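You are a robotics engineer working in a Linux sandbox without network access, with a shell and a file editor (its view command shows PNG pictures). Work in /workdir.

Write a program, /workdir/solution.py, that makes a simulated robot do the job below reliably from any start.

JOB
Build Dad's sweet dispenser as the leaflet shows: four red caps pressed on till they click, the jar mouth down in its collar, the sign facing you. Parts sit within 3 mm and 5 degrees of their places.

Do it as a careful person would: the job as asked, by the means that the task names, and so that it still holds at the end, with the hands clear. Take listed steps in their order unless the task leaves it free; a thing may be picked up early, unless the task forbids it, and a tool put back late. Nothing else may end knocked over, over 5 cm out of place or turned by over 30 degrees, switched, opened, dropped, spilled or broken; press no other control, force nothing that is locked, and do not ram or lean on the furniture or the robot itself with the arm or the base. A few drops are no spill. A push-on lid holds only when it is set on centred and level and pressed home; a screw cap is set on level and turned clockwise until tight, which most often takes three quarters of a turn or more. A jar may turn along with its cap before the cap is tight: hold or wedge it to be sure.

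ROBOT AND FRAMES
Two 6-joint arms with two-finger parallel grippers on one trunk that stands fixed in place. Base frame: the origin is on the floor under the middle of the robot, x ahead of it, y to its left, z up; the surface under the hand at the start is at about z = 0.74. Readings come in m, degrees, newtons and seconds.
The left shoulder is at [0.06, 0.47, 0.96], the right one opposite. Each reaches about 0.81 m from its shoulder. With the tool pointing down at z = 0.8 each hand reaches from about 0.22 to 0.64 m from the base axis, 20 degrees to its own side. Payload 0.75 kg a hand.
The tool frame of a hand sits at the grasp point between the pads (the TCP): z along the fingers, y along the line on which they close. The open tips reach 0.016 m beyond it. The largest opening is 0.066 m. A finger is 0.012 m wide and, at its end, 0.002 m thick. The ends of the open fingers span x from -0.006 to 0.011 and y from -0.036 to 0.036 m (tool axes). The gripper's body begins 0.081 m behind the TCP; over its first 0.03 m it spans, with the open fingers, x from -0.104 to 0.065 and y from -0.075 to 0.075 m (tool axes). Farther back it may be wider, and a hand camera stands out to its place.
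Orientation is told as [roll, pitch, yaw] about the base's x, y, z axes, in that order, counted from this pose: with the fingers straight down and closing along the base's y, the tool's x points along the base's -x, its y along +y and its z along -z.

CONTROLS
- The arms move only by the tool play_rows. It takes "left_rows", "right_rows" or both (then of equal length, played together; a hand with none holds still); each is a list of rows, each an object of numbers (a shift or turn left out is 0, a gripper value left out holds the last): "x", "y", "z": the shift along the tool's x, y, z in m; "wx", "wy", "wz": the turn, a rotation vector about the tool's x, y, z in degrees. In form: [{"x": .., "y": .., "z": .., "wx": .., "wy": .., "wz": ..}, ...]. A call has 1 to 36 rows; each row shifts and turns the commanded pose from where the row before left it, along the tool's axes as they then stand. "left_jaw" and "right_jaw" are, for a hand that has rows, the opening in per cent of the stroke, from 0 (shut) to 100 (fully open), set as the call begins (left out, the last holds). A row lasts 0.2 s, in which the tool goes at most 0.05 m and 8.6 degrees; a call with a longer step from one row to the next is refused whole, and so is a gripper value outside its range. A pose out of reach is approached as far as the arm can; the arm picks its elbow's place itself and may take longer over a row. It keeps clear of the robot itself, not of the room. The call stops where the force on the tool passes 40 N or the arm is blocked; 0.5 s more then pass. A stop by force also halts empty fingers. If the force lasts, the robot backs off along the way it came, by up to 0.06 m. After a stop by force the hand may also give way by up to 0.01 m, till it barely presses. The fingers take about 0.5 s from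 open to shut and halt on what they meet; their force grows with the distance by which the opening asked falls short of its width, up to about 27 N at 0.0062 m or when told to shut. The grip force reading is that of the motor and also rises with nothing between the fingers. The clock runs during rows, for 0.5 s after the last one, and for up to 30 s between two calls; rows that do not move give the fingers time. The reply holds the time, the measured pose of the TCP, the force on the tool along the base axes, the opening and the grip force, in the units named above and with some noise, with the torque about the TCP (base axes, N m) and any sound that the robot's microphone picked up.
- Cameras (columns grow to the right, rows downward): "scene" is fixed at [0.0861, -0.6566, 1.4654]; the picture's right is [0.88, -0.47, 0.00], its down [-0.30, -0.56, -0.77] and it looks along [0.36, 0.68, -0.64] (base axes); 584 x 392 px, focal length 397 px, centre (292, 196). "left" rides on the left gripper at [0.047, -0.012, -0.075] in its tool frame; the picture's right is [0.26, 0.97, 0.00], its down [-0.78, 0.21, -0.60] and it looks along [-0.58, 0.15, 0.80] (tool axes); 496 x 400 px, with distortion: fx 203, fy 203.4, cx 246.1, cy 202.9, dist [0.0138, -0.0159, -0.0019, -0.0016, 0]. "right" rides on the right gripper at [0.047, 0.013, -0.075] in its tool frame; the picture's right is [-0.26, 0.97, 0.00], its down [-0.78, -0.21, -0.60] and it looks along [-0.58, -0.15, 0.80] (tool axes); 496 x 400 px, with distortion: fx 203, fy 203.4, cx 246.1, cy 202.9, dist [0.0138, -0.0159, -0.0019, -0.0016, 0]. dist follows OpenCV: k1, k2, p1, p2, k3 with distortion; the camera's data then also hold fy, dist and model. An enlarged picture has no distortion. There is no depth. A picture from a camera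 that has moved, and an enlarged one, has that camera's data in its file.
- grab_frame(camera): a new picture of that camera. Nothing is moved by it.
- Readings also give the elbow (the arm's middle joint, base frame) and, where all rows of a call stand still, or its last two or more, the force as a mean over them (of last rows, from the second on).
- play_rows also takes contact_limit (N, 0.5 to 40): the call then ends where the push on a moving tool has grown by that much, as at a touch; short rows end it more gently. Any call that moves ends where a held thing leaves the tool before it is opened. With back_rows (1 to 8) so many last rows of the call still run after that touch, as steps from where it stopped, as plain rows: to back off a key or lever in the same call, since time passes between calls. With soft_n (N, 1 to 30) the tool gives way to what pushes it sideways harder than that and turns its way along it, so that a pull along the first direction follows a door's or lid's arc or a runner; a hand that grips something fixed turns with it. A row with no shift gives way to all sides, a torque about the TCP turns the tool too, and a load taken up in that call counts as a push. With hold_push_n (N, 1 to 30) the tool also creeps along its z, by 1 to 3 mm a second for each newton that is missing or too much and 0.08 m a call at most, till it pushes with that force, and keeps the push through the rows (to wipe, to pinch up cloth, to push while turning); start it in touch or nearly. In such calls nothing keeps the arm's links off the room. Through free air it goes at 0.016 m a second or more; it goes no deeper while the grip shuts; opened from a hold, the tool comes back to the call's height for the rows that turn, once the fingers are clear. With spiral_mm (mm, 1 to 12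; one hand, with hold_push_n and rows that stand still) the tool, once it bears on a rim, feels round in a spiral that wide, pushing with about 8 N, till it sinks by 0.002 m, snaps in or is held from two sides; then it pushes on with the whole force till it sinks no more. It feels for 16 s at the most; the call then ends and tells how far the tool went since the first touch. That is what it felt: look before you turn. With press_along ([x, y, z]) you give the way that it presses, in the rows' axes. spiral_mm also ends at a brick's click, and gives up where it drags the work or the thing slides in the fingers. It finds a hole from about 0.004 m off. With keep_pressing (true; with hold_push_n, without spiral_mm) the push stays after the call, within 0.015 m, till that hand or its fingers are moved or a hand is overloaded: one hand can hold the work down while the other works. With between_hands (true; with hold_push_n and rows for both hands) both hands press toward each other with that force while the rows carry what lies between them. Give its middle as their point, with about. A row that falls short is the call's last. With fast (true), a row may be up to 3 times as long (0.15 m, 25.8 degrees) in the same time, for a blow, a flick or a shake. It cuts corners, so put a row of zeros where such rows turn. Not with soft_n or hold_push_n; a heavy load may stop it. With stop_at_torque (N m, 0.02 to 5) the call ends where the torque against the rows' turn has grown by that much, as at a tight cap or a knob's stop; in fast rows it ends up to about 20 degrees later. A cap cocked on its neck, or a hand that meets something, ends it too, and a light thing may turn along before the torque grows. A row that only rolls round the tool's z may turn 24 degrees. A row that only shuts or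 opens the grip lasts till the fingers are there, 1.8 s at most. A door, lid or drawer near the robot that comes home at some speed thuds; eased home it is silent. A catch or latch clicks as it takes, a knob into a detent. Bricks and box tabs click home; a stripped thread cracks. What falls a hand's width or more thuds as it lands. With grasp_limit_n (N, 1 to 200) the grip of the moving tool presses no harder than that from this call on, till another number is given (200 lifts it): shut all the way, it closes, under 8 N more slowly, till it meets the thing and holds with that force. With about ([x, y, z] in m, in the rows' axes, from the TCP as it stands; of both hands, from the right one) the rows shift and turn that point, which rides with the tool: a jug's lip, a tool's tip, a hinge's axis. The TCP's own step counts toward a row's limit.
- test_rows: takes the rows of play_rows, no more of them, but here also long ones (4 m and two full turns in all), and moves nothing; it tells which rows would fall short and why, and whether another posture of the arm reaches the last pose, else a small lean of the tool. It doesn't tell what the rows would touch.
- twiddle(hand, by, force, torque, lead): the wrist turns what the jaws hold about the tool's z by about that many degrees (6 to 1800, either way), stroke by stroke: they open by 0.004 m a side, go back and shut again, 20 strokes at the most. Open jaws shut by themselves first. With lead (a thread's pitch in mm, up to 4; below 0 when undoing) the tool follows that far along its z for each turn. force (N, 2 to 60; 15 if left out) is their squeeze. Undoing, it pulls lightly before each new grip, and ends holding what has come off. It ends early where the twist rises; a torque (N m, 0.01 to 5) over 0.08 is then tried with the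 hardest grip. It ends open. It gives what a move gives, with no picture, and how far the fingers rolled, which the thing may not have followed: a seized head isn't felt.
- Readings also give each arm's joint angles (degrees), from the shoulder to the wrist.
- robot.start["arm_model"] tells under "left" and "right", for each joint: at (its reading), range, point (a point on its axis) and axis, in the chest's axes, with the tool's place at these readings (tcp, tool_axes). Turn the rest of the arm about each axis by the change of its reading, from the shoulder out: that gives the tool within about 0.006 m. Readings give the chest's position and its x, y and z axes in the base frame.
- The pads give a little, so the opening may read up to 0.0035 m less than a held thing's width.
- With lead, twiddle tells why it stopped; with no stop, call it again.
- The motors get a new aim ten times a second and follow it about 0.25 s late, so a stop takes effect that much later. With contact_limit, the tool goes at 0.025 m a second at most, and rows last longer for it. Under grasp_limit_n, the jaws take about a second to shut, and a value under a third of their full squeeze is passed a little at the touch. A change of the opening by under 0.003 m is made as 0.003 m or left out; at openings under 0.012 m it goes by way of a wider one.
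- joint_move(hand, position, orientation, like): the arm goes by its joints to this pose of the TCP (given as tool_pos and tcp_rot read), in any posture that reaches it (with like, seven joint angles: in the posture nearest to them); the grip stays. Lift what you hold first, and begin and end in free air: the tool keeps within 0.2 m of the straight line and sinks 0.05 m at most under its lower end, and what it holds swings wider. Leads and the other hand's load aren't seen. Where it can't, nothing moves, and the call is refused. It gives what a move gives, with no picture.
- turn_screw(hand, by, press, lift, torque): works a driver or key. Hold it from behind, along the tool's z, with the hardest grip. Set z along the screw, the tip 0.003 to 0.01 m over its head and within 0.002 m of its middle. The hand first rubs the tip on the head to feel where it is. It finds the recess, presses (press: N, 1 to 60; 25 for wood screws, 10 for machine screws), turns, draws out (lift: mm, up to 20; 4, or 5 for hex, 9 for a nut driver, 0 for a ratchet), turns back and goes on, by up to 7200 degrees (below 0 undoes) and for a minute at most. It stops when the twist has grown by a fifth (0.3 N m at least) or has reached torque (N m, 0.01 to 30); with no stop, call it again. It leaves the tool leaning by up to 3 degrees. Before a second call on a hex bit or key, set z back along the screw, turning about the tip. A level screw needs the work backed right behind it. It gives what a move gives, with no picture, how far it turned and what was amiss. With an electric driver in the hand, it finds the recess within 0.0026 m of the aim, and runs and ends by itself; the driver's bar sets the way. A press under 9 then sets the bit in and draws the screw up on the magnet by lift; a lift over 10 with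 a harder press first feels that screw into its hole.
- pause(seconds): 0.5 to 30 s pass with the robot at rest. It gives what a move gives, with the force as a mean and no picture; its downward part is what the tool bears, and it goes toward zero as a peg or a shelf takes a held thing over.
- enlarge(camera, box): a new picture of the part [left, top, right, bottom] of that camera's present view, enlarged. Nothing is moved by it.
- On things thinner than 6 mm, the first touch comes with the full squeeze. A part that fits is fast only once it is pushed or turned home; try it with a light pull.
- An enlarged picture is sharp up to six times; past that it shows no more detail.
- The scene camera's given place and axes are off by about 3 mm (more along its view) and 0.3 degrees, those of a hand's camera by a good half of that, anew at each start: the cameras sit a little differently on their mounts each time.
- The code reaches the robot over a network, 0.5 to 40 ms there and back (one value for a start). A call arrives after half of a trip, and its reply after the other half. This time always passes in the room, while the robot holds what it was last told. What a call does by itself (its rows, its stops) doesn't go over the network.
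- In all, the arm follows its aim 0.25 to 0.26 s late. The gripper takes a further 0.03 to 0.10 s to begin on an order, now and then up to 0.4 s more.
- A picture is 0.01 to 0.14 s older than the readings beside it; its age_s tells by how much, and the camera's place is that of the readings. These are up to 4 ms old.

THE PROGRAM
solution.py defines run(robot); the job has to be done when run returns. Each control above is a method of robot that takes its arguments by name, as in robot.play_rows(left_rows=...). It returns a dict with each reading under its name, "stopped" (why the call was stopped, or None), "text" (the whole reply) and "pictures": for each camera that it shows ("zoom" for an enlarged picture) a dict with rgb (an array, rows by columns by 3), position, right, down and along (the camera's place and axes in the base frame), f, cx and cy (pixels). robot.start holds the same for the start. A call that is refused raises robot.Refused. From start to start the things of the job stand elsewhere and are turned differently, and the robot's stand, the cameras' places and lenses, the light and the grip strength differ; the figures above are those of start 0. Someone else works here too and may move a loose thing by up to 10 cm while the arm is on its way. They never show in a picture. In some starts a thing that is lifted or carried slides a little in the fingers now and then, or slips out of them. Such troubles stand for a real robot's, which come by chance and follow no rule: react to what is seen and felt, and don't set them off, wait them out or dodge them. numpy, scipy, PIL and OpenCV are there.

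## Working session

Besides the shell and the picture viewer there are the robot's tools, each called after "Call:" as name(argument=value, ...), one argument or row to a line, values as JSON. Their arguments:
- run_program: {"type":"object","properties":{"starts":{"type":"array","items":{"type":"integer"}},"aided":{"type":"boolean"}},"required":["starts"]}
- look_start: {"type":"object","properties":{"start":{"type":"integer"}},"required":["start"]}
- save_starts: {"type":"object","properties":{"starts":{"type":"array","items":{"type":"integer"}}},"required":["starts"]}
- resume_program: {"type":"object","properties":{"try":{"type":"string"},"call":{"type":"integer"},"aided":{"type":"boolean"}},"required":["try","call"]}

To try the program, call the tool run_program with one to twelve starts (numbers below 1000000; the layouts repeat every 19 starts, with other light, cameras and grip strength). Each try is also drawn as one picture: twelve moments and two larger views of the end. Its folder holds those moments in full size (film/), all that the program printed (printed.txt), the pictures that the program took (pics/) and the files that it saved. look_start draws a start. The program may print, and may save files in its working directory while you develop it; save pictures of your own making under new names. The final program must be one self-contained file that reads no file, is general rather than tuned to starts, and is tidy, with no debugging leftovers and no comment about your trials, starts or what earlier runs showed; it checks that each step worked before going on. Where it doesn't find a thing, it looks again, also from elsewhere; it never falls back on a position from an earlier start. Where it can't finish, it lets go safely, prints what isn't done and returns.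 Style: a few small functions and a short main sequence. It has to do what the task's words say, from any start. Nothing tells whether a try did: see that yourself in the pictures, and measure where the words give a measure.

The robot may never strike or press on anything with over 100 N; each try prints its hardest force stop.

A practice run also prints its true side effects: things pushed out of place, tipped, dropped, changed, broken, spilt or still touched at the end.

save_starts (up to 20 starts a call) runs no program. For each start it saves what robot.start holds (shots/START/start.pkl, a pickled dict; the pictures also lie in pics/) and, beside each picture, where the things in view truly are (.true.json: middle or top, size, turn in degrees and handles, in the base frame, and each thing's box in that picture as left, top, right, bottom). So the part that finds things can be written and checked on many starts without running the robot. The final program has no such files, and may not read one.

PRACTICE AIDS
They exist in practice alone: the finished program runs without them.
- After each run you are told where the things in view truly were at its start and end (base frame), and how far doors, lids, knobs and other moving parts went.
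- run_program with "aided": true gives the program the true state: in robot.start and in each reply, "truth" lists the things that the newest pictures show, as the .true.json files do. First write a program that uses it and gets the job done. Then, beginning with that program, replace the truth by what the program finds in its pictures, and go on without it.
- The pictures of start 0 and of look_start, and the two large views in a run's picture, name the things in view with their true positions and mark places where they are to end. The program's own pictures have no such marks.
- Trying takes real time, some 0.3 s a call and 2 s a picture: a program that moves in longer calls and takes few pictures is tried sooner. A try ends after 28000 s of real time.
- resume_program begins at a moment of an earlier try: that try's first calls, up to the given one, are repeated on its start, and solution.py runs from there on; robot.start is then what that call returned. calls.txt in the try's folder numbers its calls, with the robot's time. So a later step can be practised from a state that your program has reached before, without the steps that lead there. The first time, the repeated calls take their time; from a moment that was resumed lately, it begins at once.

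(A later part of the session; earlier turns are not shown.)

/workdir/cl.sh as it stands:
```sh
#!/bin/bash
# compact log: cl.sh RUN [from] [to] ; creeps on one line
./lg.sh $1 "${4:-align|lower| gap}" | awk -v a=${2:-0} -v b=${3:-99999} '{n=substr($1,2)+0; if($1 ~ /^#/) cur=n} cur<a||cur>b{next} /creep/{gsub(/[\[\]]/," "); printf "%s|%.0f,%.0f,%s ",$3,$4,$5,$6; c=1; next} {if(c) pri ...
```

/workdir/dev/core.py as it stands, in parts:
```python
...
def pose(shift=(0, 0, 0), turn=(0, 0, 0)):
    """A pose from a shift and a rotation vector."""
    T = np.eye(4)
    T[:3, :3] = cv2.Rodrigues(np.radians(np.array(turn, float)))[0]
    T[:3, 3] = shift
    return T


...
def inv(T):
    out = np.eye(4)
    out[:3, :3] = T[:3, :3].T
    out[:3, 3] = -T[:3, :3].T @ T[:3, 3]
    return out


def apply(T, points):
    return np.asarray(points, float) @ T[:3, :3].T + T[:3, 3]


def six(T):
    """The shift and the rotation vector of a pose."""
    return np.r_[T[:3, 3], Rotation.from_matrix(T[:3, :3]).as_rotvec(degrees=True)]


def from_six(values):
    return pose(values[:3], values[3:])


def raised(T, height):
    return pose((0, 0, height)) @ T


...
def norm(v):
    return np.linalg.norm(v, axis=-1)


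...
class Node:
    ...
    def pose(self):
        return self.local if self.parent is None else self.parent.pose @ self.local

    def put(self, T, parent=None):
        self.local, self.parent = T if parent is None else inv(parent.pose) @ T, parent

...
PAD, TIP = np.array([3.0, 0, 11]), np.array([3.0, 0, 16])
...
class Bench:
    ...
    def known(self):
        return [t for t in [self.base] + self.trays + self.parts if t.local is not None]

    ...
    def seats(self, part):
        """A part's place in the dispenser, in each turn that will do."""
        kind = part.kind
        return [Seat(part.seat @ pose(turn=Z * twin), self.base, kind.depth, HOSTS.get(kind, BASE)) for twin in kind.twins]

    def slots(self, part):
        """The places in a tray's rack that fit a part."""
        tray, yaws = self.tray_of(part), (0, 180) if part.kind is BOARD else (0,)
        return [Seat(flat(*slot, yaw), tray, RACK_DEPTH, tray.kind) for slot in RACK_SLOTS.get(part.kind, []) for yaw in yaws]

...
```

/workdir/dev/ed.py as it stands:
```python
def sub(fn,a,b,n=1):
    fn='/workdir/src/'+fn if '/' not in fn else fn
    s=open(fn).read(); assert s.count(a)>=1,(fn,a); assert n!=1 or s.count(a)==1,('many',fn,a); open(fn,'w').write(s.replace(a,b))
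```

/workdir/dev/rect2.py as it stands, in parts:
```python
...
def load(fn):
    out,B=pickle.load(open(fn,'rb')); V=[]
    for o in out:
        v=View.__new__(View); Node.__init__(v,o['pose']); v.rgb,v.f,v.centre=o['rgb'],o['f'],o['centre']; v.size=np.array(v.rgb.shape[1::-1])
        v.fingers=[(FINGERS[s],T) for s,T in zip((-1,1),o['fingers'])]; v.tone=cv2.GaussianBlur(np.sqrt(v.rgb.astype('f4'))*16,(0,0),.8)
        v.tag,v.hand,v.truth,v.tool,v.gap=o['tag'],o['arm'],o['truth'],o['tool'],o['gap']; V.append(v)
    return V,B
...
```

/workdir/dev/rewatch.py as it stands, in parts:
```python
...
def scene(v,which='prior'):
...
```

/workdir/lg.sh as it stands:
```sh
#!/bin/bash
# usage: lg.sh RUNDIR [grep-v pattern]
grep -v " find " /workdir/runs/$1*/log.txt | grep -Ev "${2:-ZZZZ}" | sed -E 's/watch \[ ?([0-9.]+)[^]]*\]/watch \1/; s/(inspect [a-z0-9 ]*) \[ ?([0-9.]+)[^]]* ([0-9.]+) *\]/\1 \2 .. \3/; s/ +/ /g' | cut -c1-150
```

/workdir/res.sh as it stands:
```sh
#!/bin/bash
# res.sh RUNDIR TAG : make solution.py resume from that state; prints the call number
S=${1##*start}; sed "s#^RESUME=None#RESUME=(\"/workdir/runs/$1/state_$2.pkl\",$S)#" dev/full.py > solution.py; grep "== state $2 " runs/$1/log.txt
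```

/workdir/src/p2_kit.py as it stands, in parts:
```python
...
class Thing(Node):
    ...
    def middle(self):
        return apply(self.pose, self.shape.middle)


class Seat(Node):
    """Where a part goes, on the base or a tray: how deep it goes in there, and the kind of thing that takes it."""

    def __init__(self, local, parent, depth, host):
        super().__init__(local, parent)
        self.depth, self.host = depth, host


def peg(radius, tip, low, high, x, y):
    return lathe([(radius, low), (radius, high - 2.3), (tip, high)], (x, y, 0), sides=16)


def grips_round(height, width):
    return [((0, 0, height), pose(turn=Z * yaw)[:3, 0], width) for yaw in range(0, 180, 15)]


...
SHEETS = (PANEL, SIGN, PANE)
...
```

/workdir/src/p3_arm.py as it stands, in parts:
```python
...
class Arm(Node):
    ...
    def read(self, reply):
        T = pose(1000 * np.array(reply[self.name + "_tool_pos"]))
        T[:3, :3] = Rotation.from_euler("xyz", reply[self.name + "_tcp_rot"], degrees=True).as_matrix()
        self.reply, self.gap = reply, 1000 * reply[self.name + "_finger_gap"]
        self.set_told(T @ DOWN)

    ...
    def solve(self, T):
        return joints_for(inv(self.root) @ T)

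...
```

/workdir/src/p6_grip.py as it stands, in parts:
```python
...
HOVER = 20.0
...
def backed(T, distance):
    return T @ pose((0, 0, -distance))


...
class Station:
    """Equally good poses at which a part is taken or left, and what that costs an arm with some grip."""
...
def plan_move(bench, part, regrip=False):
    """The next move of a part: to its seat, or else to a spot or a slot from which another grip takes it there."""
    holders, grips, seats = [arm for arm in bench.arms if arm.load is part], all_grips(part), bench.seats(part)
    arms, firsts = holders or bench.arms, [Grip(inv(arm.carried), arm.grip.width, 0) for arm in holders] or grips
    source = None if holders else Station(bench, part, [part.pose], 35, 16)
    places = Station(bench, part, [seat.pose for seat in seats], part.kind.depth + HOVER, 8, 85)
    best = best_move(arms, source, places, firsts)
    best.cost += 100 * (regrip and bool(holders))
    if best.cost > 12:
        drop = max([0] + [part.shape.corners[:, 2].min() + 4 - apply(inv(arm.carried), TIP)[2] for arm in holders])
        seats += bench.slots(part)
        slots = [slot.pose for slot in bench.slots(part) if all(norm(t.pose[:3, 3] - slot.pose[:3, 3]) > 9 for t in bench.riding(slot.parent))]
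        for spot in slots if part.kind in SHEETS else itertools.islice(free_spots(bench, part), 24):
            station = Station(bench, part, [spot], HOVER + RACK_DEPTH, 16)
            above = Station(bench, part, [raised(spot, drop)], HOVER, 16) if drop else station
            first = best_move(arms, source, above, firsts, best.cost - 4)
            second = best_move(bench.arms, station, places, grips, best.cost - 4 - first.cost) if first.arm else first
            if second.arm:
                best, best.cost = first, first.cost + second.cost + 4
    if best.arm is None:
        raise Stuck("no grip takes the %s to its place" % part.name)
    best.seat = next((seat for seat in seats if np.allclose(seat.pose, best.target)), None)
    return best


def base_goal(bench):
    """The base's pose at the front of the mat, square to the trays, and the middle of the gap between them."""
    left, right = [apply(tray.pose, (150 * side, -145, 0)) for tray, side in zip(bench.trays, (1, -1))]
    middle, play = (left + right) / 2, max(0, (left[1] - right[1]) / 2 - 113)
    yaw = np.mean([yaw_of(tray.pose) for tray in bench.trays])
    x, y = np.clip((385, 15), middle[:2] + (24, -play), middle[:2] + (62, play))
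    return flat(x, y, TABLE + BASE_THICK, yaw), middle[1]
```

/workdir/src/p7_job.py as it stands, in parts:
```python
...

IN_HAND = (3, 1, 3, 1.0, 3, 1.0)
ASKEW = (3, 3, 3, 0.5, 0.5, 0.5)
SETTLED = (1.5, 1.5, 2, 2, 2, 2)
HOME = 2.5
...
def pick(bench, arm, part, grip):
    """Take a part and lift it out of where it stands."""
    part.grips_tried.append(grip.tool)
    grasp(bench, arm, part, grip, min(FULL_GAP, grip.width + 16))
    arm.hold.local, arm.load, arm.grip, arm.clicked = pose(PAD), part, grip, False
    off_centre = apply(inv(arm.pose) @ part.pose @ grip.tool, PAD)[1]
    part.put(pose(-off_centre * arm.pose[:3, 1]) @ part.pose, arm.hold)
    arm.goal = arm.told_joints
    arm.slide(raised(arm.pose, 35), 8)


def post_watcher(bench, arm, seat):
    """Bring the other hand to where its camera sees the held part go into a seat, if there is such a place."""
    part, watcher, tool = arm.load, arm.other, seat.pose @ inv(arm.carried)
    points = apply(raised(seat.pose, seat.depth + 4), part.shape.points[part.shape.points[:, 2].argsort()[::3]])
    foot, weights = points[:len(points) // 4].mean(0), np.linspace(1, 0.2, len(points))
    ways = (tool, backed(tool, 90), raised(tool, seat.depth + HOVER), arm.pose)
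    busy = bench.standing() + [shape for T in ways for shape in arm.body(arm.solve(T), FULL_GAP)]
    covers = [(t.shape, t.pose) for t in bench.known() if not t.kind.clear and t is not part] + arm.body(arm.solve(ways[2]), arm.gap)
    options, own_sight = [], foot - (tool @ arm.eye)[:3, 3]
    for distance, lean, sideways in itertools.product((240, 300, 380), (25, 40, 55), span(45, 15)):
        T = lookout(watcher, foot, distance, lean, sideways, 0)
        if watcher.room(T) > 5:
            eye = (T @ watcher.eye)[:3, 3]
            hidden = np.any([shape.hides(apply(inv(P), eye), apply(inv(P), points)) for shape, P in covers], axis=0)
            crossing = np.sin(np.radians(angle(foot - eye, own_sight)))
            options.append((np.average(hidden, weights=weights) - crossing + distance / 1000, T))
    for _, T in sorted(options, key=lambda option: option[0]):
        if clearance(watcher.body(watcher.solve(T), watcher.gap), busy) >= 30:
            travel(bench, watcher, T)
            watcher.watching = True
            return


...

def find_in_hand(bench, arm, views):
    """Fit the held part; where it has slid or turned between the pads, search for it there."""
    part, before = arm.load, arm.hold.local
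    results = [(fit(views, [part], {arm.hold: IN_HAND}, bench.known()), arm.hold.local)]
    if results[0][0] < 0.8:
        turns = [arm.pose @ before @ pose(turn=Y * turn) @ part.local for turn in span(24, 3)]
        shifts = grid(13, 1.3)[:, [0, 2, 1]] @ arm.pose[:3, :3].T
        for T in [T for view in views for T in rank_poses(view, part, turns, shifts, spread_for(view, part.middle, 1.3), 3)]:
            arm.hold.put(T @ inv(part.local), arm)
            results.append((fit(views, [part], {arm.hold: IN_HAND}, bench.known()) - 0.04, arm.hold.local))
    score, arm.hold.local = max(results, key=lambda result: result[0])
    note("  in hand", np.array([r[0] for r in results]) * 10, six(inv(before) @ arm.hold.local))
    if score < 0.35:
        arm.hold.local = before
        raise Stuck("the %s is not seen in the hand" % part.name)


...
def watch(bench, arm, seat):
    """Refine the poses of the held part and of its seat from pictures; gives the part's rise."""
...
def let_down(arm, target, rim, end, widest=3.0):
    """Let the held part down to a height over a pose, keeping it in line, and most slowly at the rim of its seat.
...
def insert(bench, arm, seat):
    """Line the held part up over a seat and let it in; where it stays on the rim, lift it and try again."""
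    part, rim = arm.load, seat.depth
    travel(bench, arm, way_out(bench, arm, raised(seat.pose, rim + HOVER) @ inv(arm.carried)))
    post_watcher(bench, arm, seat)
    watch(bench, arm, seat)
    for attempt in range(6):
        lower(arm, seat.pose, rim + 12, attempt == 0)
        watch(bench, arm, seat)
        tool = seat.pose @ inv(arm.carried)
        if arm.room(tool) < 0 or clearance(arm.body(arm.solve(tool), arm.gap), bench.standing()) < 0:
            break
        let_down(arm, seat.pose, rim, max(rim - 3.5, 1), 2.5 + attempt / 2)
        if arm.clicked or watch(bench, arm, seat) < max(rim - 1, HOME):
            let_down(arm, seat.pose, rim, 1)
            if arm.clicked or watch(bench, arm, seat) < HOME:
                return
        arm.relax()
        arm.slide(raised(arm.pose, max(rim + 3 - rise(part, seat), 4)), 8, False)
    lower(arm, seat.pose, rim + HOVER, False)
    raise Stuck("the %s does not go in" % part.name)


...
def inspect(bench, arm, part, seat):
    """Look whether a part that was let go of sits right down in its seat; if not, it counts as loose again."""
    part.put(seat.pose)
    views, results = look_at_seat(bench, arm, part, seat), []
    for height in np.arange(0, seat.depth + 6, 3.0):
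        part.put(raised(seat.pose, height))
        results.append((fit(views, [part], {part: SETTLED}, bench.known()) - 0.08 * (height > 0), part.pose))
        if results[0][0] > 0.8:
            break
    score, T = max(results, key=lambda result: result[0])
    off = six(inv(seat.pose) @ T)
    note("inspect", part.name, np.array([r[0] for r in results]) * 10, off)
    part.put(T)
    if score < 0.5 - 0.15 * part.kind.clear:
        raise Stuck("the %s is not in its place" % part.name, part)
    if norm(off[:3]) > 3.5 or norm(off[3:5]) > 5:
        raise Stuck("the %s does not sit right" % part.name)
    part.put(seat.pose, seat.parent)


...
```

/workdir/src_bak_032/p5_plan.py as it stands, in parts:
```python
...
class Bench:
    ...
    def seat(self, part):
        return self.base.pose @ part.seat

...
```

```bash
cd /workdir && ./cl.sh 034_start48 850 961 | cut -c1-260; awk '{n=substr($1,2)+0} n>=832 && n<=880' runs/034_start48/moves.txt | sed -E 's/ dq.*lag/ lag/; s/droop.*gap/gap/' | cut -c1-190
```

```text
0.7|1,0,8 
#852 in hand [8.3] [0 -0.4 1.1 -1.8 0.7 -0.6]
#852 watch 2 8.5 [ 0 -0.4 0.1 -2.1 0.7 -0.5] at [-0.2 -0.4 7.6 0.3 2.3 -0.7] rise 8.8
#857 in hand [9.5] [ 0.1 0.5 -1 2.1 0.9 0.4]
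#857 watch 2 9.4 [-0.1 0.5 -0.4 2.2 1 0.5] at [ 1.5 3.4 79.2 -3.2 1.2 0.6] rise 79.9
79.2|2,3,79.2 77.0|-6,13,77 60.7|2,0,60.7 60.0|1,-2,63.5 59.2|-1,1,71.1 
#863 in hand [9.8] [ 0 0.2 -0.3 0 -0.2 0.4]
#863 watch 2 9.5 [0 0.1 -0.2 -0.2 -0.3 1.5] at [-0.4 -0.2 71.2 -6.2 1 -1.1] rise 71.9
#868 in hand [9.6] [ 0.1 0 -0.3 0.1 0.2 -0.3]
#868 watch 2 9.4 [0 -0.1 0.2 0.1 0.1 -0.4] at [ 2.1 3.5 73.5 -0.6 -0.1 0.9] rise 73.6
73.5|2,4,73.5 74.3|-2,12,77.4 67.6|-1,3,70.5 61.1|1,-2,61.1 60.3|0,-2,63.9 59.5|0,1,64.8 
#875 in hand [9.7] [ 0.1 0.1 -0.2 0.1 -0.1 -0.6]
#875 watch 2 9.3 [0 0 0.2 0.1 -0.1 -0.6] at [-0.3 0.5 64.6 -3.4 0.2 0.9] rise 64.8
#880 in hand [9.7] [ 0.2 0.2 -0.7 0.1 -0.1 -0.5]
#880 watch 2 9.4 [ 0.1 0.1 -0.3 0.1 0 -0.7] at [ 1.8 3.2 74.3 -0.8 -0.2 0.6] rise 74.4
74.3|2,3,74.3 74.6|-6,13,77.2 67.8|0,1,67.9 64.4|0,1,66.9 61.6|2,-1,61.6 60.8|0,0,63.8 60.0|0,0,65 
#888 in hand [9.8] [0 0 0.1 -0.1 -0.7 -0.1]
#888 watch 2 9.5 [-0.1 -0.1 0.3 -0.2 -0.7 -0.1] at [ 0.1 -0.4 65.1 -3.8 -0.4 0.2] rise 65.4
#893 in hand [9.6] [ 0.1 0.1 -0.6 0.3 -0.2 0.1]
#893 watch 2 9.4 [ 0.1 0.1 -0.3 0.3 -0.2 0.2] at [ 2.9 3.1 74.9 -1.2 -0.5 0.3] rise 75.2
74.9|3,3,74.9 75.0|-6,17,77.5 65.5|0,-1,65.5 63.2|0,1,65.6 62.1|1,-2,63.1 61.3|-1,2,64.5 60.5|1,0,63.8 59.7|0,-1,64.5 
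#904 in hand [9.6] [ 0.1 0.1 -0.2 -0.1 -0.1 -0.1]
#904 watch 2 9.3 [0 0 0.1 -0.1 -0.1 0.1] at [-0.2 -1.8 64.5 -4.4 0.2 -0.2] rise 64.8
#909 in hand [9.6] [ 0.2 0.1 -0.6 0.1 0 -0.2]
#909 watch 2 9.6 [ 0.1 0 -0.3 0 0 -0.4] at [ 2.3 1.8 75.4 -0.6 -0.3 0.7] rise 75.5
75.4|2,2,75.4 75.2|-3,13,81 
#912 in hand [9.6] [-0.1 0 0.2 0.2 -0.2 0.2]
#912 watch 2 9.4 [-0.1 0 0.4 0.2 -0.1 0.3] at [-3.5 12.5 81.2 0.3 1.5 0 ] rise 81.9
#915 STUCK the back panel does not go in
#922 plan back panel right False 20.4 [ -5.9 -1.4 54.8 -4.3 -159.8 -0.6]
#924 in hand [9.5] [0 0 -0.4 -0.2 -0.4 1.7]
#924 watch 1 9.7 [0 -0.2 -0.4 -0.5 -0.5 2.6] at [-27.4 -20.3 20.7 -2.5 -1.4 -2.3] rise 22.0
#926 in hand [9.5] [-0.1 -0.1 0.3 -0.2 0 0.4]
#926 watch 1 9.9 [-0.2 -0.2 0.6 -0.3 0 0.6] at [-0.1 -1.2 23.8 -0.4 0.1 -0.7] rise 23.9
23.8|0,-1,23.8 23.0|0,2,23 17.0|0,-1,17 13.0|0,-2,13 12.2|0,1,12.9 8.1|1,-2,8.1 
#932 in hand [9.5] [ 0 -0.1 0.2 -0.1 0.3 0.1]
#932 watch 1 9.9 [0 -0.1 0.4 -0.2 0.4 0.2] at [-0.4 -0.4 7.2 -0.4 0.6 -0.2] rise 7.5
7.2|0,0,7.2 4.1|0,1,5.9 1.9|1,0,1.9 1.1|0,0,1.6 0.3|0,0,1.5 -0.5|0,0,1.2 -1.3|0,0,1.1 -2.1|0,0,0.9 
#940 in hand [9.4] [0 0.1 0.1 -0.1 0 0.3]
#940 watch 1 9.7 [-0.1 0.1 0.2 -0.2 0 0.4] at [-0.3 0.3 0.7 -0.1 0.6 -0.3] rise 1.0
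#945 inspect back panel [8.9] [-0.5 -0.2 -1.1 -1.2 -0.1 0 ]
#945 plan back panel right True 15.4 [ 4.4 0 55.8 177.3 0 31.3]
#947 look back panel 8.9 [-0.4 1.3 -1.5 -0.3 -0.1 0 ]
#953 grasp back panel [0 0.5 0.1 -0.2 0 0.1]
#959 in hand [9.7] [ 0.4 0.7 -2.2 -0.1 -1.2 -0.2]
#959 watch 2 9.6 [ 0.8 0.9 -3.1 0 -0.4 -0.1] at [ -5.1 -8.4 102.8 -1.1 0.4 -0.5] rise 103.0
#833 r rows 5 want [1.6 1.2 0.8] miss [ 0.3  0.  -4.1] lag [-0.   2.7 -1.7 -0.1 -0.4  0.7] h 0+++-+ gap 2.8 F [6.  5.  2.5] 
#834 r rows 27 want [0.7 1.2 0.5] miss [-2.2 -3.1 -7.3] lag [ 0.1  2.8 -1.6 -0.2 -1.1  0.8] h 0+++-+ gap 2.8 F [-11.  -10.2  -1.2] 
#835 r rows 33 want [2.6 2.3 0.9] miss [-1.6 -2.  -5.4] lag [ 0.2  2.5 -1.7 -0.2 -0.8  0.7] h 0+++-+ gap 2.8 F [4.9 3.3 0.1] 
#836 r rows 5 want [1.8 1.6 0.6] miss [-0.9  0.1 -2.8] lag [ 0.2  2.7 -1.1 -0.2 -1.   0.4] h 0+++-+ gap 2.8 F [6.2 4.2 2.4] 
#837 r rows 33 want [2.5 2.1 0.9] miss [-3.7 -5.1 -5.1] lag [ 0.3  2.6 -1.5 -0.1 -1.1  0.7] h 0+++-+ gap 2.8 F [-7.2 -8.  -1.3] 
#838 r rows 33 want [2.5 2.6 1. ] miss [-1.7  0.  -6. ] lag [ 0.3  2.8 -1.4 -0.2 -0.8  0.7] h 0+++-+ gap 2.8 F [-6.3 -6.9  1.9] 
#839 r rows 33 want [1.8 1.9 0.8] miss [-1.5 -2.8 -4.4] lag [ 0.3  2.4 -1.  -0.  -0.9  0.6] h 0+++-+ gap 2.8 F [5.9 2.8 1.5] 
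#840 r rows 33 want [1.9 2.4 1. ] miss [-2.1 -4.3 -5.4] lag [ 0.5  2.4 -1.7 -0.1 -0.5  1. ] h 0+++-+ gap 2.8 F [12.3  9.5  1.3] 
#841 r rows 5 want [1.  1.2 0.5] miss [-0.3  0.2 -2.7] lag [ 0.5  2.7 -1.3  0.1 -0.9  0.8] h 0+++-+ gap 2.8 F [7.8 6.6 4.4] 
#842 r rows 33 want [1.4 2.5 1. ] miss [-2.1 -3.5 -4.8] lag [ 0.6  2.5 -1.4  0.1 -0.8  1. ] h 0+++-+ gap 2.8 F [-0.9 -2.8 -0.5] 
#843 r rows 33 want [1.4 2.4 0.9] miss [-1.4 -1.4 -2.1] lag [ 0.7  2.3 -1.1 -0.2 -1.   1.2] h 0+++-+ gap 3.1 F [6.2 4.2 1. ] 
#844 r rows 33 want [2.4 2.1 0.8] miss [-2.  -3.  -3.5] lag [ 0.7  2.7 -1.4  0.  -0.9  1. ] h 0+++-+ gap 3.1 F [7.2 4.8 0.8] 
#845 r rows 33 want [1.6 2.4 0.9] miss [-1.2 -2.2 -0.5] lag [ 0.9  2.6 -1.1 -0.1 -1.2  1.2] h 0+++-+ gap 3.1 F [ 1.   0.6 -0.3] 
#846 r rows 33 want [2.7 2.8 1.1] miss [-3.8 -2.7 -1.2] lag [ 0.8  2.6 -0.9  0.2 -1.5  0.9] h 0+++-+ gap 3.1 F [6.4 2.7 0.4] 
#847 r rows 33 want [3.1 4.  1.6] miss [-3.3 -4.5 -2. ] lag [ 0.8  2.7 -1.   0.4 -1.7  1. ] h 0+++-+ gap 3.1 F [ -9.5 -10.5  -2.4] 
#848 r rows 33 want [3.2 4.8 1.9] miss [-2.5 -4.3 -2.8] lag [ 0.8  2.7 -1.   0.4 -1.7  0.9] h 0+++-+ gap 3.1 F [-2.7 -4.9 -1.5] 
#849 r rows 33 want [3.  4.8 2. ] miss [-3.4 -6.3 -2.8] lag [ 1.   3.  -1.6 -0.  -1.5  1.3] h 0+++-+ gap 3.1 F [-5.5 -6.1 -1.7] 
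#850 r rows 33 want [3.6 3.6 1.4] miss [-3.4 -3.  -1.5] lag [ 1.   3.1 -1.6  0.1 -1.6  1.2] h 0+++-+ gap 3.1 F [-7.5 -7.8 -2.2] 
#853 r rows 4 want [3.8 3.  1.9] miss [-1.5 -4.1  5.7] lag [ 0.   2.9 -1.3 -0.  -1.8  0.5] h 0+++-+ gap 2.8 F [-14.4 -11.9  -3.2] 
#854 r rows 11 want [ 0.   0.  46.8] miss [1.1 0.7 2.5] lag [ 0.1  1.4 -1.  -0.4 -1.8  0.5] h 0---++ gap 2.8 F [ 0.6  0.3 -5.2] 
#855 r rows 5 want [-2.9  2.5  7.4] miss [ 5.  -2.6  7.2] lag [ 0.7  1.9  1.  -0.5 -3.1  0.7] h ++--++ gap 2.8 F [-15.  -14.5  -3.6] 
#858 r rows 6 want [-4.6  2.4 -7.1] miss [13.8  3.3  5. ] lag [ 0.2  1.9  0.9 -0.3 -2.6  0.6] h ++--++ gap 2.8 F [6.5 6.5 3.1] 
#859 r rows 5 want [6.6 5.4 2.2] miss [-16.5 -10.6 -18.8] lag [ 0.2  2.4 -1.7 -0.2 -1.1  0.7] h ++--++ gap 2.8 F [14.6 12.9  1. ] 
#860 r rows 5 want [2.5 2.4 0.7] miss [-4.1 -1.8  2.1] lag [ 0.2  2.6 -1.4 -0.5 -1.7  0.7] h ++--++ gap 2.8 F [-8.7 -7.8 -3.2] 
#861 r rows 33 want [4.8 3.2 0.8] miss [-2.5 -2.   6.9] lag [ 0.2  1.7  2.  -0.5 -3.7  0.4] h ++--++ gap 2.8 F [-13.3 -12.1  -2.9] 
#864 r rows 3 want [10.   7.3  2.7] miss [ -8.2 -11.2   7.8] lag [ 0.2  3.4 -1.7 -0.2 -1.5  0.7] h ++--++ gap 2.8 F [-8.3 -7.9 -1.2] 
#865 r rows 4 want [0. 0. 4.] miss [-0.5 -0.1  6.2] lag [ 0.2  1.5  1.8 -0.4 -3.2  0.2] h 0+-0++ gap 2.8 F [2.5 2.8 1.5] 
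#866 r rows 6 want [ -7.5   5.  -19.7] miss [ 4.2 -3.5  1.8] lag [ 0.7  1.1  0.5 -0.6 -2.6  0.7] h +-+--- gap 2.8 F [17.8 18.   2.7] 
#869 r rows 5 want [-3.9  3.  -1.4] miss [12.5 -0.5  5.4] lag [ 0.3  2.9 -0.3 -0.3 -2.4  1. ] h +-+--- gap 2.8 F [-11.4 -10.7  -2.1] 
#870 r rows 33 want [6.1 5.1 2.2] miss [-13.2  -5.5  -9.2] lag [ 0.4  2.5  0.2 -0.2 -2.3  0.6] h +-+--- gap 2.8 F [2.2 3.  2.7] 
#871 r rows 33 want [5.7 5.2 1.9] miss [ -9.6  -6.1 -11.4] lag [ 0.4  2.4 -0.8 -0.6 -2.   0.7] h +-+--- gap 2.8 F [-2.2 -2.3 -1.2] 
#872 r rows 5 want [5.7 3.6 1.1] miss [-5.3 -3.2  1.7] lag [ 0.4  2.6 -0.4 -0.7 -2.5  0.5] h +-+--- gap 2.8 F [-8.4 -9.4 -1.6] 
#873 r rows 33 want [7.1 4.5 1.4] miss [-5.3 -4.8 -0.5] lag [ 0.5  2.6 -0.2 -0.5 -2.6  0.6] h +-+--- gap 2.8 F [-14.9 -14.3  -3. ] 
#876 r rows 3 want [7.3 4.5 1.7] miss [-4.8 -6.3 10.2] lag [ 0.1  2.6 -0.  -0.2 -2.3  0.5] h +-+--- gap 2.8 F [-14.8 -13.9  -3.1] 
#877 r rows 4 want [0. 0. 4.] miss [0.5 0.9 5.8] lag [ 0.2  1.6  1.5 -0.6 -3.1  0.2] h 0+-0++ gap 2.8 F [2.3 3.3 1.6] 
#878 r rows 5 want [ -7.1   1.3 -14.2] miss [ 4.4 -2.6  2.4] lag [ 0.7  0.6  1.6 -0.5 -3.3  0.6] h +-+--+ gap 2.8 F [15.4 14.2  1.3] 
```

```bash
cd /workdir && python3 - <<'E'
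import json,glob
for s in range(19):
    f=glob.glob(f'shots/{s}/pics/*scene.true.json')+glob.glob(f'shots/{s}/*scene.true.json')
    d=json.load(open(f[0]))
    th=d['things'] if isinstance(d,dict) else d
    if s==0: print([t['name'] for t in th]); print(th[0])
    out=[]
    for t in th:
        if any(k in t['name'] for k in ('tray','mat','base','table','bench','leaflet')):
            c=t.get('middle') or t.get('top'); out.append('%s(%.0f,%.0f|%s)'%(t['name'][:9],c[0]*1000,c[1]*1000,t.get('turn')))
    print(s,*out)
E
```

```text
['oak dispenser base', 'sweet chute', 'grooved side board', 'grooved side board', 'dosing drum', 'dispenser panel', 'acrylic pane', 'collared top plate', 'upturned glass jar', 'sweet dish', 'chalkboard sign', 'dowel cap', 'dowel cap', 'dowel cap', 'dowel cap', 'woodwork tray']
{'name': 'oak dispenser base', 'centre': [0.556, 0.034, 0.759], 'size': [0.2, 0.17, 0.039], 'yaw': -95.0, 'tilt': 0, 'foot_top_z': [0.74, 0.779], 'box': [280, 170, 369, 236]}Traceback (most recent call last):
  File "<stdin>", line 10, in <module>
TypeError: 'NoneType' object is not subscriptable
```

View /workdir/start0/pics/000_scene.png

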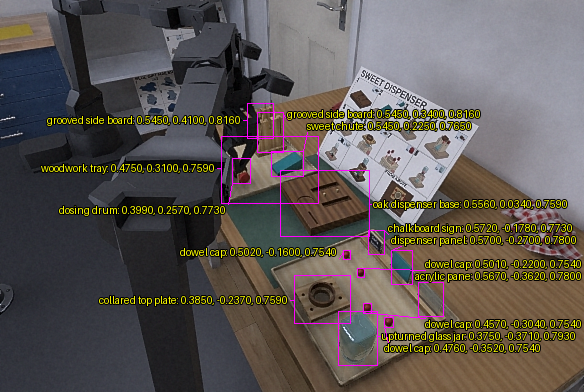

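```bash
cd /workdir && python3 - <<'E'
import json,glob,pickle,numpy as np,cv2
ims=[]
for s in range(19):
    f=glob.glob(f'shots/{s}/**/*scene.true.json',recursive=True)
    d=json.load(open(f[0]))
    th=d['things'] if isinstance(d,dict) else d
    out=[]
    for t in th:
        if any(k in t['name'] for k in ('tray','base')):
            c=t['centre']; out.append('%s(%.0f,%.0f|%s)'%(t['name'][:4],c[0]*1000,c[1]*1000,t.get('yaw')))
    print(s,*out)
    if s in (0,3,9,10,14,16):
        p=pickle.load(open(f'shots/{s}/start.pkl','rb'))['pictures']['scene']
        xs=np.arange(700,150,-1.2); ys=np.arange(300,-300,-1.2)
        P=np.stack([*np.meshgrid(xs,ys,indexing='ij'),np.full((len(xs),len(ys)),740.)],-1)/1000-np.array(p['position'])
        z=P@p['along']; u=p['f']*(P@p['right'])/z+p['cx']; v=p['f']*(P@p['down'])/z+p['cy']
        im=cv2.remap(np.ascontiguousarray(p['rgb']),u.astype('f4'),v.astype('f4'),cv2.INTER_LINEAR)
        im=np.clip(255*(im/255.)**.7,0,255).astype('u1')
        for x in range(200,700,50):
            r=int((700-x)/1.2); cv2.line(im,(0,r),(25,r),(255,255,0),1); cv2.putText(im,str(x),(28,r+4),0,0.4,(255,255,0))
        cv2.putText(im,str(s),(230,20),0,0.7,(255,0,255),2)
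        ims.append(im)
cv2.imwrite('/tmp/m.png',np.vstack([np.hstack(ims[:3]),np.hstack(ims[3:])])[...,::-1])
E
```

```text
0 oak (556,34|-95.0) wood(475,310|-90.0)
1 oak (553,0|-90.0) fitt(475,-270|-90.0)
2 oak (479,-19|-100.0) wood(427,268|-90.0)
3 oak (537,-95|-92.0) wood(475,210|-90.0)
4 oak (437,-26|-87.0) wood(375,260|-90.0)
5 oak (511,-135|-77.0) fitt(475,-420|-90.0)
6 oak (484,76|-87.0) fitt(425,-220|-90.0)
7 oak (426,-79|-95.0) fitt(375,-370|-90.0)
8 oak (470,83|-90.0) wood(425,360|-90.0) fitt(425,-220|-90.0)
9 oak (462,-76|156.0) wood(425,210|-90.0)
10 oak (604,-49|-93.0) wood(525,261|-88.0)
11 oak (458,-21|79.0) wood(425,262|-89.0)
12 oak (514,15|-94.0) fitt(419,-277|-89.0)
13 oak (519,18|-76.0) fitt(475,-270|-90.0) wood(476,315|-90.0)
14 oak (414,-8|-171.0) wood(377,260|-89.0)
15 oak (516,11|15.0) wood(475,310|-90.0)
16 oak (492,11|-92.0) wood(425,310|-90.0)
17 oak (557,-95|-92.0) fitt(471,-369|-91.0)
18 oak (544,-26|77.0) fitt(475,-320|-90.0)
```

View /tmp/m.png

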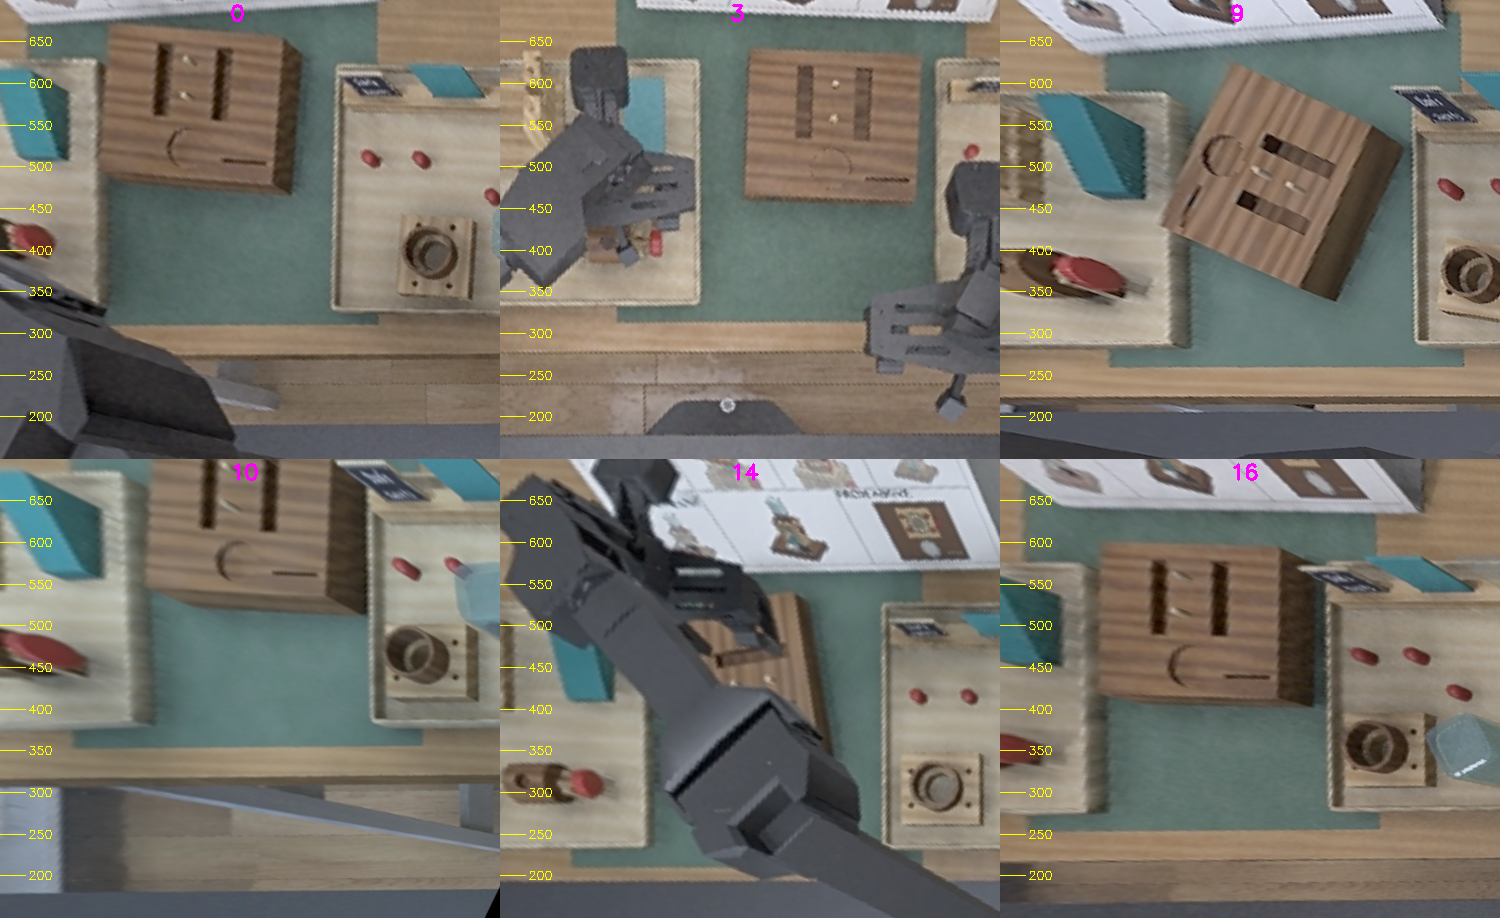

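```bash
cd /workdir && cp -r src src_bak_038 && cat dev/ed.py && python3 - <<'E'
import sys; sys.path.insert(0,'dev')
from ed import sub
sub('p2_kit.py','''    """Where a part goes, on the base or a tray: how deep it goes in there, and the kind of thing that takes it."""

    def __init__(self, local, parent, depth, host):
        super().__init__(local, parent)
        self.depth, self.host = depth, host
''','''    """Where a part goes, on the base or a tray: how deep it goes in there, and the kind of thing that takes it.

    A sheet that is well into deep grooves is left to glide down the rest of them.
    """

    def __init__(self, local, parent, depth, host):
        super().__init__(local, parent)
        self.depth, self.host, self.glide = depth, host, 28.0 if depth > 50 else 0.0

    @property
    def handover(self):
        """The pose at which the hand lets go."""
        return raised(self.pose, self.glide)
''')
sub('p6_grip.py','''places = Station(bench, part, [seat.pose for seat in seats], part.kind.depth + HOVER, 8, 85)''',
 '''places = Station(bench, part, [seat.handover for seat in seats], seats[0].depth - seats[0].glide + HOVER, 8, 85)''')
sub('p6_grip.py','np.allclose(seat.pose, best.target)','np.allclose(seat.handover, best.target)')
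sub('p6_grip.py','x, y = np.clip((385, 15), middle[:2] + (24, -play)','x, y = np.clip((345, 15), middle[:2] + (27, -play)')
sub('p7_job.py','''    arm.hold.local, arm.load, arm.grip, arm.clicked = pose(PAD), part, grip, False
    off_centre = apply(inv(arm.pose) @ part.pose @ grip.tool, PAD)[1]
    part.put(pose(-off_centre * arm.pose[:3, 1]) @ part.pose, arm.hold)
    arm.goal = arm.told_joints
''','''    along_pads = six(pose(-PAD) @ inv(arm.pose) @ part.pose @ grip.tool @ pose(PAD)) * [1, 0, 1, 0, 1, 0]
    arm.hold.local, part.local, part.parent = pose(PAD) @ from_six(along_pads), pose(-PAD) @ inv(grip.tool), arm.hold
    arm.load, arm.grip, arm.clicked, arm.goal = part, grip, False, arm.told_joints
''')
sub('p7_job.py','''IN_HAND = (3, 1, 3, 1.0, 3, 1.0)
''','')
sub('p7_job.py','''def find_in_hand(bench, arm, views):''','''def in_hand(arm):
    """How freely a held part may have moved: along the pads rather than across them, and a sheet most of all."""
    return {arm.hold: (3, 0.5, 3, 0.15, 3, 0.15) if arm.load.kind in SHEETS else (3, 1, 3, 1, 3, 1)}


def find_in_hand(bench, arm, views):''')
s=open('src/p7_job.py').read().replace('{arm.hold: IN_HAND}','in_hand(arm)').replace('bench.known()) - 0.04','bench.known()) - 0.08'); open('src/p7_job.py','w').write(s)
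sub('p7_job.py','''part, watcher, tool = arm.load, arm.other, seat.pose @ inv(arm.carried)''','''part, watcher, tool = arm.load, arm.other, seat.handover @ inv(arm.carried)''')
sub('p7_job.py','''ways = (tool, backed(tool, 90), raised(tool, seat.depth + HOVER), arm.pose)''','''ways = (tool, backed(tool, 90), raised(tool, seat.depth - seat.glide + HOVER), arm.pose)''')
sub('p7_job.py','''        tool = seat.pose @ inv(arm.carried)
        if arm.room''','''        tool = seat.handover @ inv(arm.carried)
        if arm.room''')
sub('p7_job.py','''            let_down(arm, seat.pose, rim, 1)
            if arm.clicked or watch(bench, arm, seat) < HOME:
''','''            let_down(arm, seat.pose, rim, seat.glide + 1)
            if arm.clicked or watch(bench, arm, seat) < HOME + 1.4 * seat.glide:
''')
E
python3 build.py && ./res.sh 032_start48 drum && timeout 500 python3 dev/drysol.py 2>&1 | tail -5; cat dev/drysol.py; cat dev/plantest.py
```

```text
def sub(fn,a,b,n=1):
    fn='/workdir/src/'+fn if '/' not in fn else fn
    s=open(fn).read(); assert s.count(a)>=1,(fn,a); assert n!=1 or s.count(a)==1,('many',fn,a); open(fn,'w').write(s.replace(a,b))
1746 lines
== state drum call 237 time 531.2 401.5 cpu 48
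#709   align [9.] [0. 0. 0. 0. 0. 0.]
#709   align [9.] [0. 0. 0. 0. 0. 0.]
#709 inspect sign [9.] [0. 0. 0. 0. 0. 0.]
== state sign call 709 time 0.0 0.0 cpu 35
DONE
# runs solution.py's run() on the fake robot with vision stubbed, to catch crashes before using the simulator
import sys,os; sys.path.insert(0,'/workdir/dev'); sys.path.insert(0,'/workdir'); os.makedirs('/tmp/dry',exist_ok=True); os.chdir('/tmp/dry'); open('log.txt','w'); open('moves.txt','w')
from dry import *
import harness
F=Fake(1); F.r['text']=''; F.w=10
ls=harness.load_state
def load_state(R,fn,start):
    real=R.start; R.start={}; b=ls(R,fn,start); R.start=real
    for a in b.arms:
        h=a.name; F.T[h]=a.shoulder@frames(a.command)[-1]; F.q[h]=a.told_joints; F.M[h]=a.told; F.r[h+'_finger_gap']=a.gap/1000; F.a[h].mount=a.mount
    F.play_rows(); return b
harness.load_state=load_state
g0=core.grasp
def grasp(bench,arm,thing,grip,gap): F.w=grip.width; return g0(bench,arm,thing,grip,gap)
core.grasp=grasp; pr=F.play_rows
def play(**k):
    for h in('left','right'):
        if k.get(h+'_jaw')==0: F.r[h+'_finger_gap']=F.w/1000; del k[h+'_jaw']
    return pr(**k)
F.play_rows=play
import solution
pc=core.press_till_click
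def ptc(a,p,m): pc(a,p,m); a.clicked=m>10
core.press_till_click=ptc
bf=core.best_fit; core.best_fit=lambda v,t,*a,**k:(t.put(flat(553,0,770,-90)) if t.kind is BASE and t.local is None else 0,.9)[1]
core.fit=lambda views,things,loose,others=(),*a,**k:.9
solution.run(F); os.system('tail -12 log.txt')
import sys,json; sys.path.insert(0,'/workdir/dev')
from truthy import *
from dry import Fake
def layout(s):
    b=Bench(Fake(s)); T={}
    for c in('scene','left','right'):
        for t in json.load(open(f'/workdir/shots/{s}/pics/000_{c}.true.json'))['things']: T[t['name'],tuple(t['centre'])]=t
    ts=true_things(T.values())
    for th in [b.base]+b.trays+b.parts:
        m=[t for t in ts if t.kind is th.kind]
        if m: m.sort(key=lambda t:t.pose[1,3]); th.put(m[0].pose); ts.remove(m[0])
    if b.trays[1].local is None:
        p=[p for p in b.parts if p.kind in (SIGN,PANEL,PANE) and p.local is not None][0]; b.trays[1].put(p.pose@pose(-np.array(RACK_SLOTS[p.kind][0])))
    if b.trays[0].local is None: b.trays[0].put(pose((0,580,0))@b.trays[1].pose)
    for k,p in enumerate(b.parts[1:3]):
        p.put(b.trays[0].pose@pose(RACK_SLOTS[BOARD][1-k]))
    return b
if __name__=='__main__':
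  for s in map(int,sys.argv[1:]):
    b=layout(s); b.base.put(base_goal(b)[0]); print(s,b.base.pose[:2,3].round(),end=' '); t0=time.time()
    for p in b.parts:
        if p.local is None: print('?',end=' '); p.put(b.base.pose@p.seat,b.base); continue
        for k in range(3):
            try: m=plan_move(b,p); arm,g,final,cost=m.arm,m.grip,m.final,m.cost
            except Stuck as e: print(p.name[:5],'STUCK',end=' '); p.put(b.base.pose@p.seat,b.base); break
            print('%s%s:%s%+d/%.0f/e%.0f'%(p.name[:2]+p.name[-1],'' if final else '*',arm.name[0].upper(),np.degrees(np.arcsin(-g.tool[2,0])).round(),cost,arm.solve(m.target@g.tool)[2]),end=' ')
            p.put(m.target,b.base if final else None)
            if final: break
    print('%.0fs'%(time.time()-t0))
```

```bash
cd /workdir && python3 - <<'E'
s=open('dev/plantest.py').read()
s=s.replace("arm,g,final,cost=m.arm,m.grip,m.final,m.cost","arm,g,final,cost=m.arm,m.grip,bool(m.seat and m.seat.parent is b.base),m.cost")
s=s.replace("p.put(m.target,b.base if final else None)","p.put(*((m.seat.pose,m.seat.parent) if m.seat else (m.target,)))")
s=s.replace("    return b\n","    for p in b.parts:\n        for sl in b.slots(p):\n            if p.local is not None and p.parent is None and norm(six(inv(sl.pose)@p.pose))<12: p.put(sl.pose,sl.parent)\n    return b\n")
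s=s.replace("/%.0f/e%.0f'","/%.0f/e%.0f,%.0f'").replace("cost,arm.solve(m.target@g.tool)[2])","cost,arm.solve(p.pose@g.tool)[2],arm.solve(m.target@g.tool)[2])")
open('dev/plantest.py','w').write(s)
E
(python3 dev/plantest.py 0 2 4 5 6 > /tmp/a.txt 2>&1 & python3 dev/plantest.py 3 7 8 10 17 > /tmp/b.txt 2>&1; wait); cat /tmp/a.txt /tmp/b.txt
```

```text
0 [353.  15.] che:L-20/2/e85,73 rid:L-10/9/e63,52 led:L+20/1/e102,82 drm:L-20/2/e117,76 ace:R-20/2/e63,79 bal:R-30/4/e75,71 toe:R-20/5/e118,71 ca1:R+20/10/e89,54 ca2*:R+10/8/e93,62 ca2:L+10/2/e90,79 ca3:R-20/5/e89,67 ca4:R-10/3/e77,73 jar:R-30/4/e99,72 dih:L-30/3/e114,89 sin:R-20/1/e59,105 13s
2 [345.   5.] che:L-20/2/e90,72 rid:L+20/8/e66,58 led:L-20/1/e113,82 drm:L-20/3/e122,75 ace:R-20/1/e84,83 bal:R-30/3/e91,76 toe:R-20/4/e103,76 ca1:R+20/8/e109,60 ca2:R-20/10/e101,54 ca3:R-20/4/e89,73 ca4:R-10/2/e89,77 jar:R-30/3/e115,77 dih:L-30/3/e128,87 sin:R-10/1/e78,102 4s
4 [293.  -3.] che:L-20/1/e100,77 rid:L-20/4/e81,64 led:L-10/1/e116,81 drm:L-10/2/e126,74 ace:R-10/1/e100,83 bal:R-20/1/e85,82 toe:R-10/3/e112,74 ca1:R+20/5/e129,73 ca2:R-10/5/e109,61 ca3:R-10/2/e107,78 ca4:R-10/1/e102,88 jar:R-20/2/e121,78 dih:L-30/3/e117,87 sin:R-10/1/e92,111 5s
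5 [ 357. -103.] che*:L-20/6/e48,70 che:R-10/0/e63,90 rid*:L-10/4/e69,99 rid:R-10/0/e64,97 led:L-50/10/e113,55 drm*:L+0/4/e81,86 drm:R-10/0/e63,89 ace:R+0/0/e72,86 bal:R-10/1/e69,82 toe:R+0/1/e117,78 ca1:R+10/2/e95,76 ca2:R+0/2/e96,73 ca3:R+0/1/e92,81 ca4:R+0/0/e88,88 jar:R-10/1/e124,79 dih:L-40/5/e116,81 sin:R-10/1/e70,122 6s
6 [342.  43.] che:L-10/1/e96,77 rid:L-20/2/e73,73 led:L+10/0/e107,85 drm:L-10/1/e129,78 ace:R-30/2/e89,80 bal:R-40/5/e86,75 toe:R+20/8/e79,62 ca1*:R+0/8/e112,98 ca1:L-20/3/e60,84 ca2*:R+0/8/e102,97 ca2:L-20/3/e60,99 ca3:R-30/6/e90,70 ca4:R-20/3/e71,79 jar:R-40/4/e104,77 dih:L-30/3/e109,89 sin:R-10/1/e59,94 22s
3 [357. -53.] che:L+40/8/e80,57 rid*:L-10/4/e78,65 rid:R-10/0/e96,86 led:L-30/4/e106,67 drm:L-20/10/e104,52 ace:R-10/1/e72,83 bal:R-20/2/e72,77 toe:R-10/3/e111,77 ca1:R+20/4/e94,75 ca2:R-10/4/e76,64 ca3:R-10/2/e67,76 ? jar:R-20/2/e104,77 dih:L-30/4/e103,82 sin:R-10/1/e65,113 5s
7 [292. -53.] che:L+30/5/e94,62 rid*:L+0/4/e95,80 rid:R+0/0/e68,91 led:L-20/2/e120,71 drm:L-20/4/e123,68 ace:R+10/0/e102,92 bal:R-10/1/e96,85 toe:R+0/1/e132,78 ca1:R+10/2/e132,75 ca2:R-10/2/e129,77 ca3:R+0/1/e114,83 ca4:R+0/0/e107,88 jar:R-10/1/e141,80 dih:L-30/3/e128,87 sin:R-10/1/e97,121 5s
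8 [342.  43.] che:L-10/1/e96,77 rid:L-20/2/e73,73 led:L+10/0/e107,85 drm:L-10/1/e129,78 ace:R-30/2/e89,80 bal:R-40/5/e86,75 toe:R+20/8/e79,62 ca1*:R+0/8/e95,97 ca1:L-20/3/e60,84 ca2*:R+0/8/e80,97 ca2:L-20/3/e60,99 ca3:R-30/6/e84,70 ? jar:R-40/4/e99,77 dih:L-30/3/e126,97 sin:R-10/1/e59,94 24s
10 [410.  -7.] che:L+40/6/e77,65 rid*:L-10/7/e69,71 rid:R-20/2/e85,70 led:L-30/3/e98,73 drm:L-20/9/e100,55 ace:R-30/4/e50,79 bal:R-40/6/e51,69 toe:R-30/7/e61,79 ca1*:R+10/14/e78,62 ca1:L-30/8/e69,61 ca2*:R-20/11/e105,59 ca2:L-20/3/e89,75 ca3:R-30/8/e67,62 ca4:R-20/3/e80,78 jar:R-40/5/e102,72 dih:L-30/3/e74,83 sin:R-30/5/e43,108 19s
17 [353. -49.] che:L+40/7/e80,60 rid*:L-10/5/e79,67 rid:R-10/0/e95,86 led:L-30/4/e106,69 drm:L-20/9/e105,55 ace:R-10/1/e74,83 bal:R-20/2/e74,78 toe:R-10/2/e105,77 ca1:R+20/4/e93,75 ca2:R+20/5/e100,69 ca3:R-10/2/e79,77 ca4:R+0/1/e81,76 jar:R-20/2/e107,78 dih:L-30/3/e86,85 sin:R-10/1/e67,113 5s
```

Call:
resume_program(
  try="032_start48",
  call=237,
)

```text
start 48: the program ran to its end; ended at 1664 s after 606 calls; force stops 0; side effects: none; picture: runs/038_start48/film.png
truly, at the start (base frame, m): oak dispenser base middle [0.604, -0.049, 0.759], turned -93.0 degrees; sweet chute middle [0.598, 0.178, 0.765], turned -88.0 degrees; grooved side board middle [0.595, 0.293, 0.816], turned -88.0 degrees; grooved side board middle [0.593, 0.363, 0.816], turned -88.0 degrees; dosing drum middle [0.451, 0.207, 0.773], turned -88.0 degrees; dispenser panel middle [0.63, -0.32, 0.78], turned -90.0 degrees; acrylic pane middle [0.63, -0.412, 0.78], turned -90.0 degrees; collared top plate middle [0.45, -0.24, 0.759], turned -90.0 degrees; upturned glass jar middle [0.454, -0.411, 0.793], turned 96.0 degrees; sweet dish middle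 [0.453, 0.324, 0.755], turned -139.0 degrees; chalkboard sign middle [0.63, -0.228, 0.773], turned -90.0 degrees; dowel cap middle [0.56, -0.212, 0.754], turned -90.0 degrees; dowel cap middle [0.486, -0.32, 0.754], turned -112.0 degrees; dowel cap middle [0.56, -0.272, 0.754], turned -90.0 degrees; dowel cap middle [0.523, -0.356, 0.754], turned 116.0 degrees; fittings tray middle [0.525, -0.32, 0.751], turned -90.0 degrees
truly, at the end (base frame, m): oak dispenser base middle [0.408, -0.005, 0.759], turned -93.0 degrees; sweet chute middle [0.434, -0.006, 0.789], turned -93.0 degrees; grooved side board middle [0.431, -0.04, 0.824], turned 87.0 degrees; grooved side board middle [0.435, 0.028, 0.824], turned -93.0 degrees; dosing drum middle [0.433, -0.014, 0.844], turned -93.0 degrees; acrylic pane middle [0.399, -0.005, 0.84], turned -93.0 degrees; collared top plate middle [0.433, -0.005, 0.883], turned 87.0 degrees; upturned glass jar middle [0.432, -0.004, 0.929], turned -93.0 degrees; sweet dish middle [0.357, -0.004, 0.774], turned 8.0 degrees; chalkboard sign middle [0.343, -0.068, 0.783], turned -93.0 degrees; dowel cap middle [0.411, -0.039, 0.89], turned -18.0 degrees; dowel cap middle [0.415, 0.029, 0.89], turned 100.0 degrees
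```

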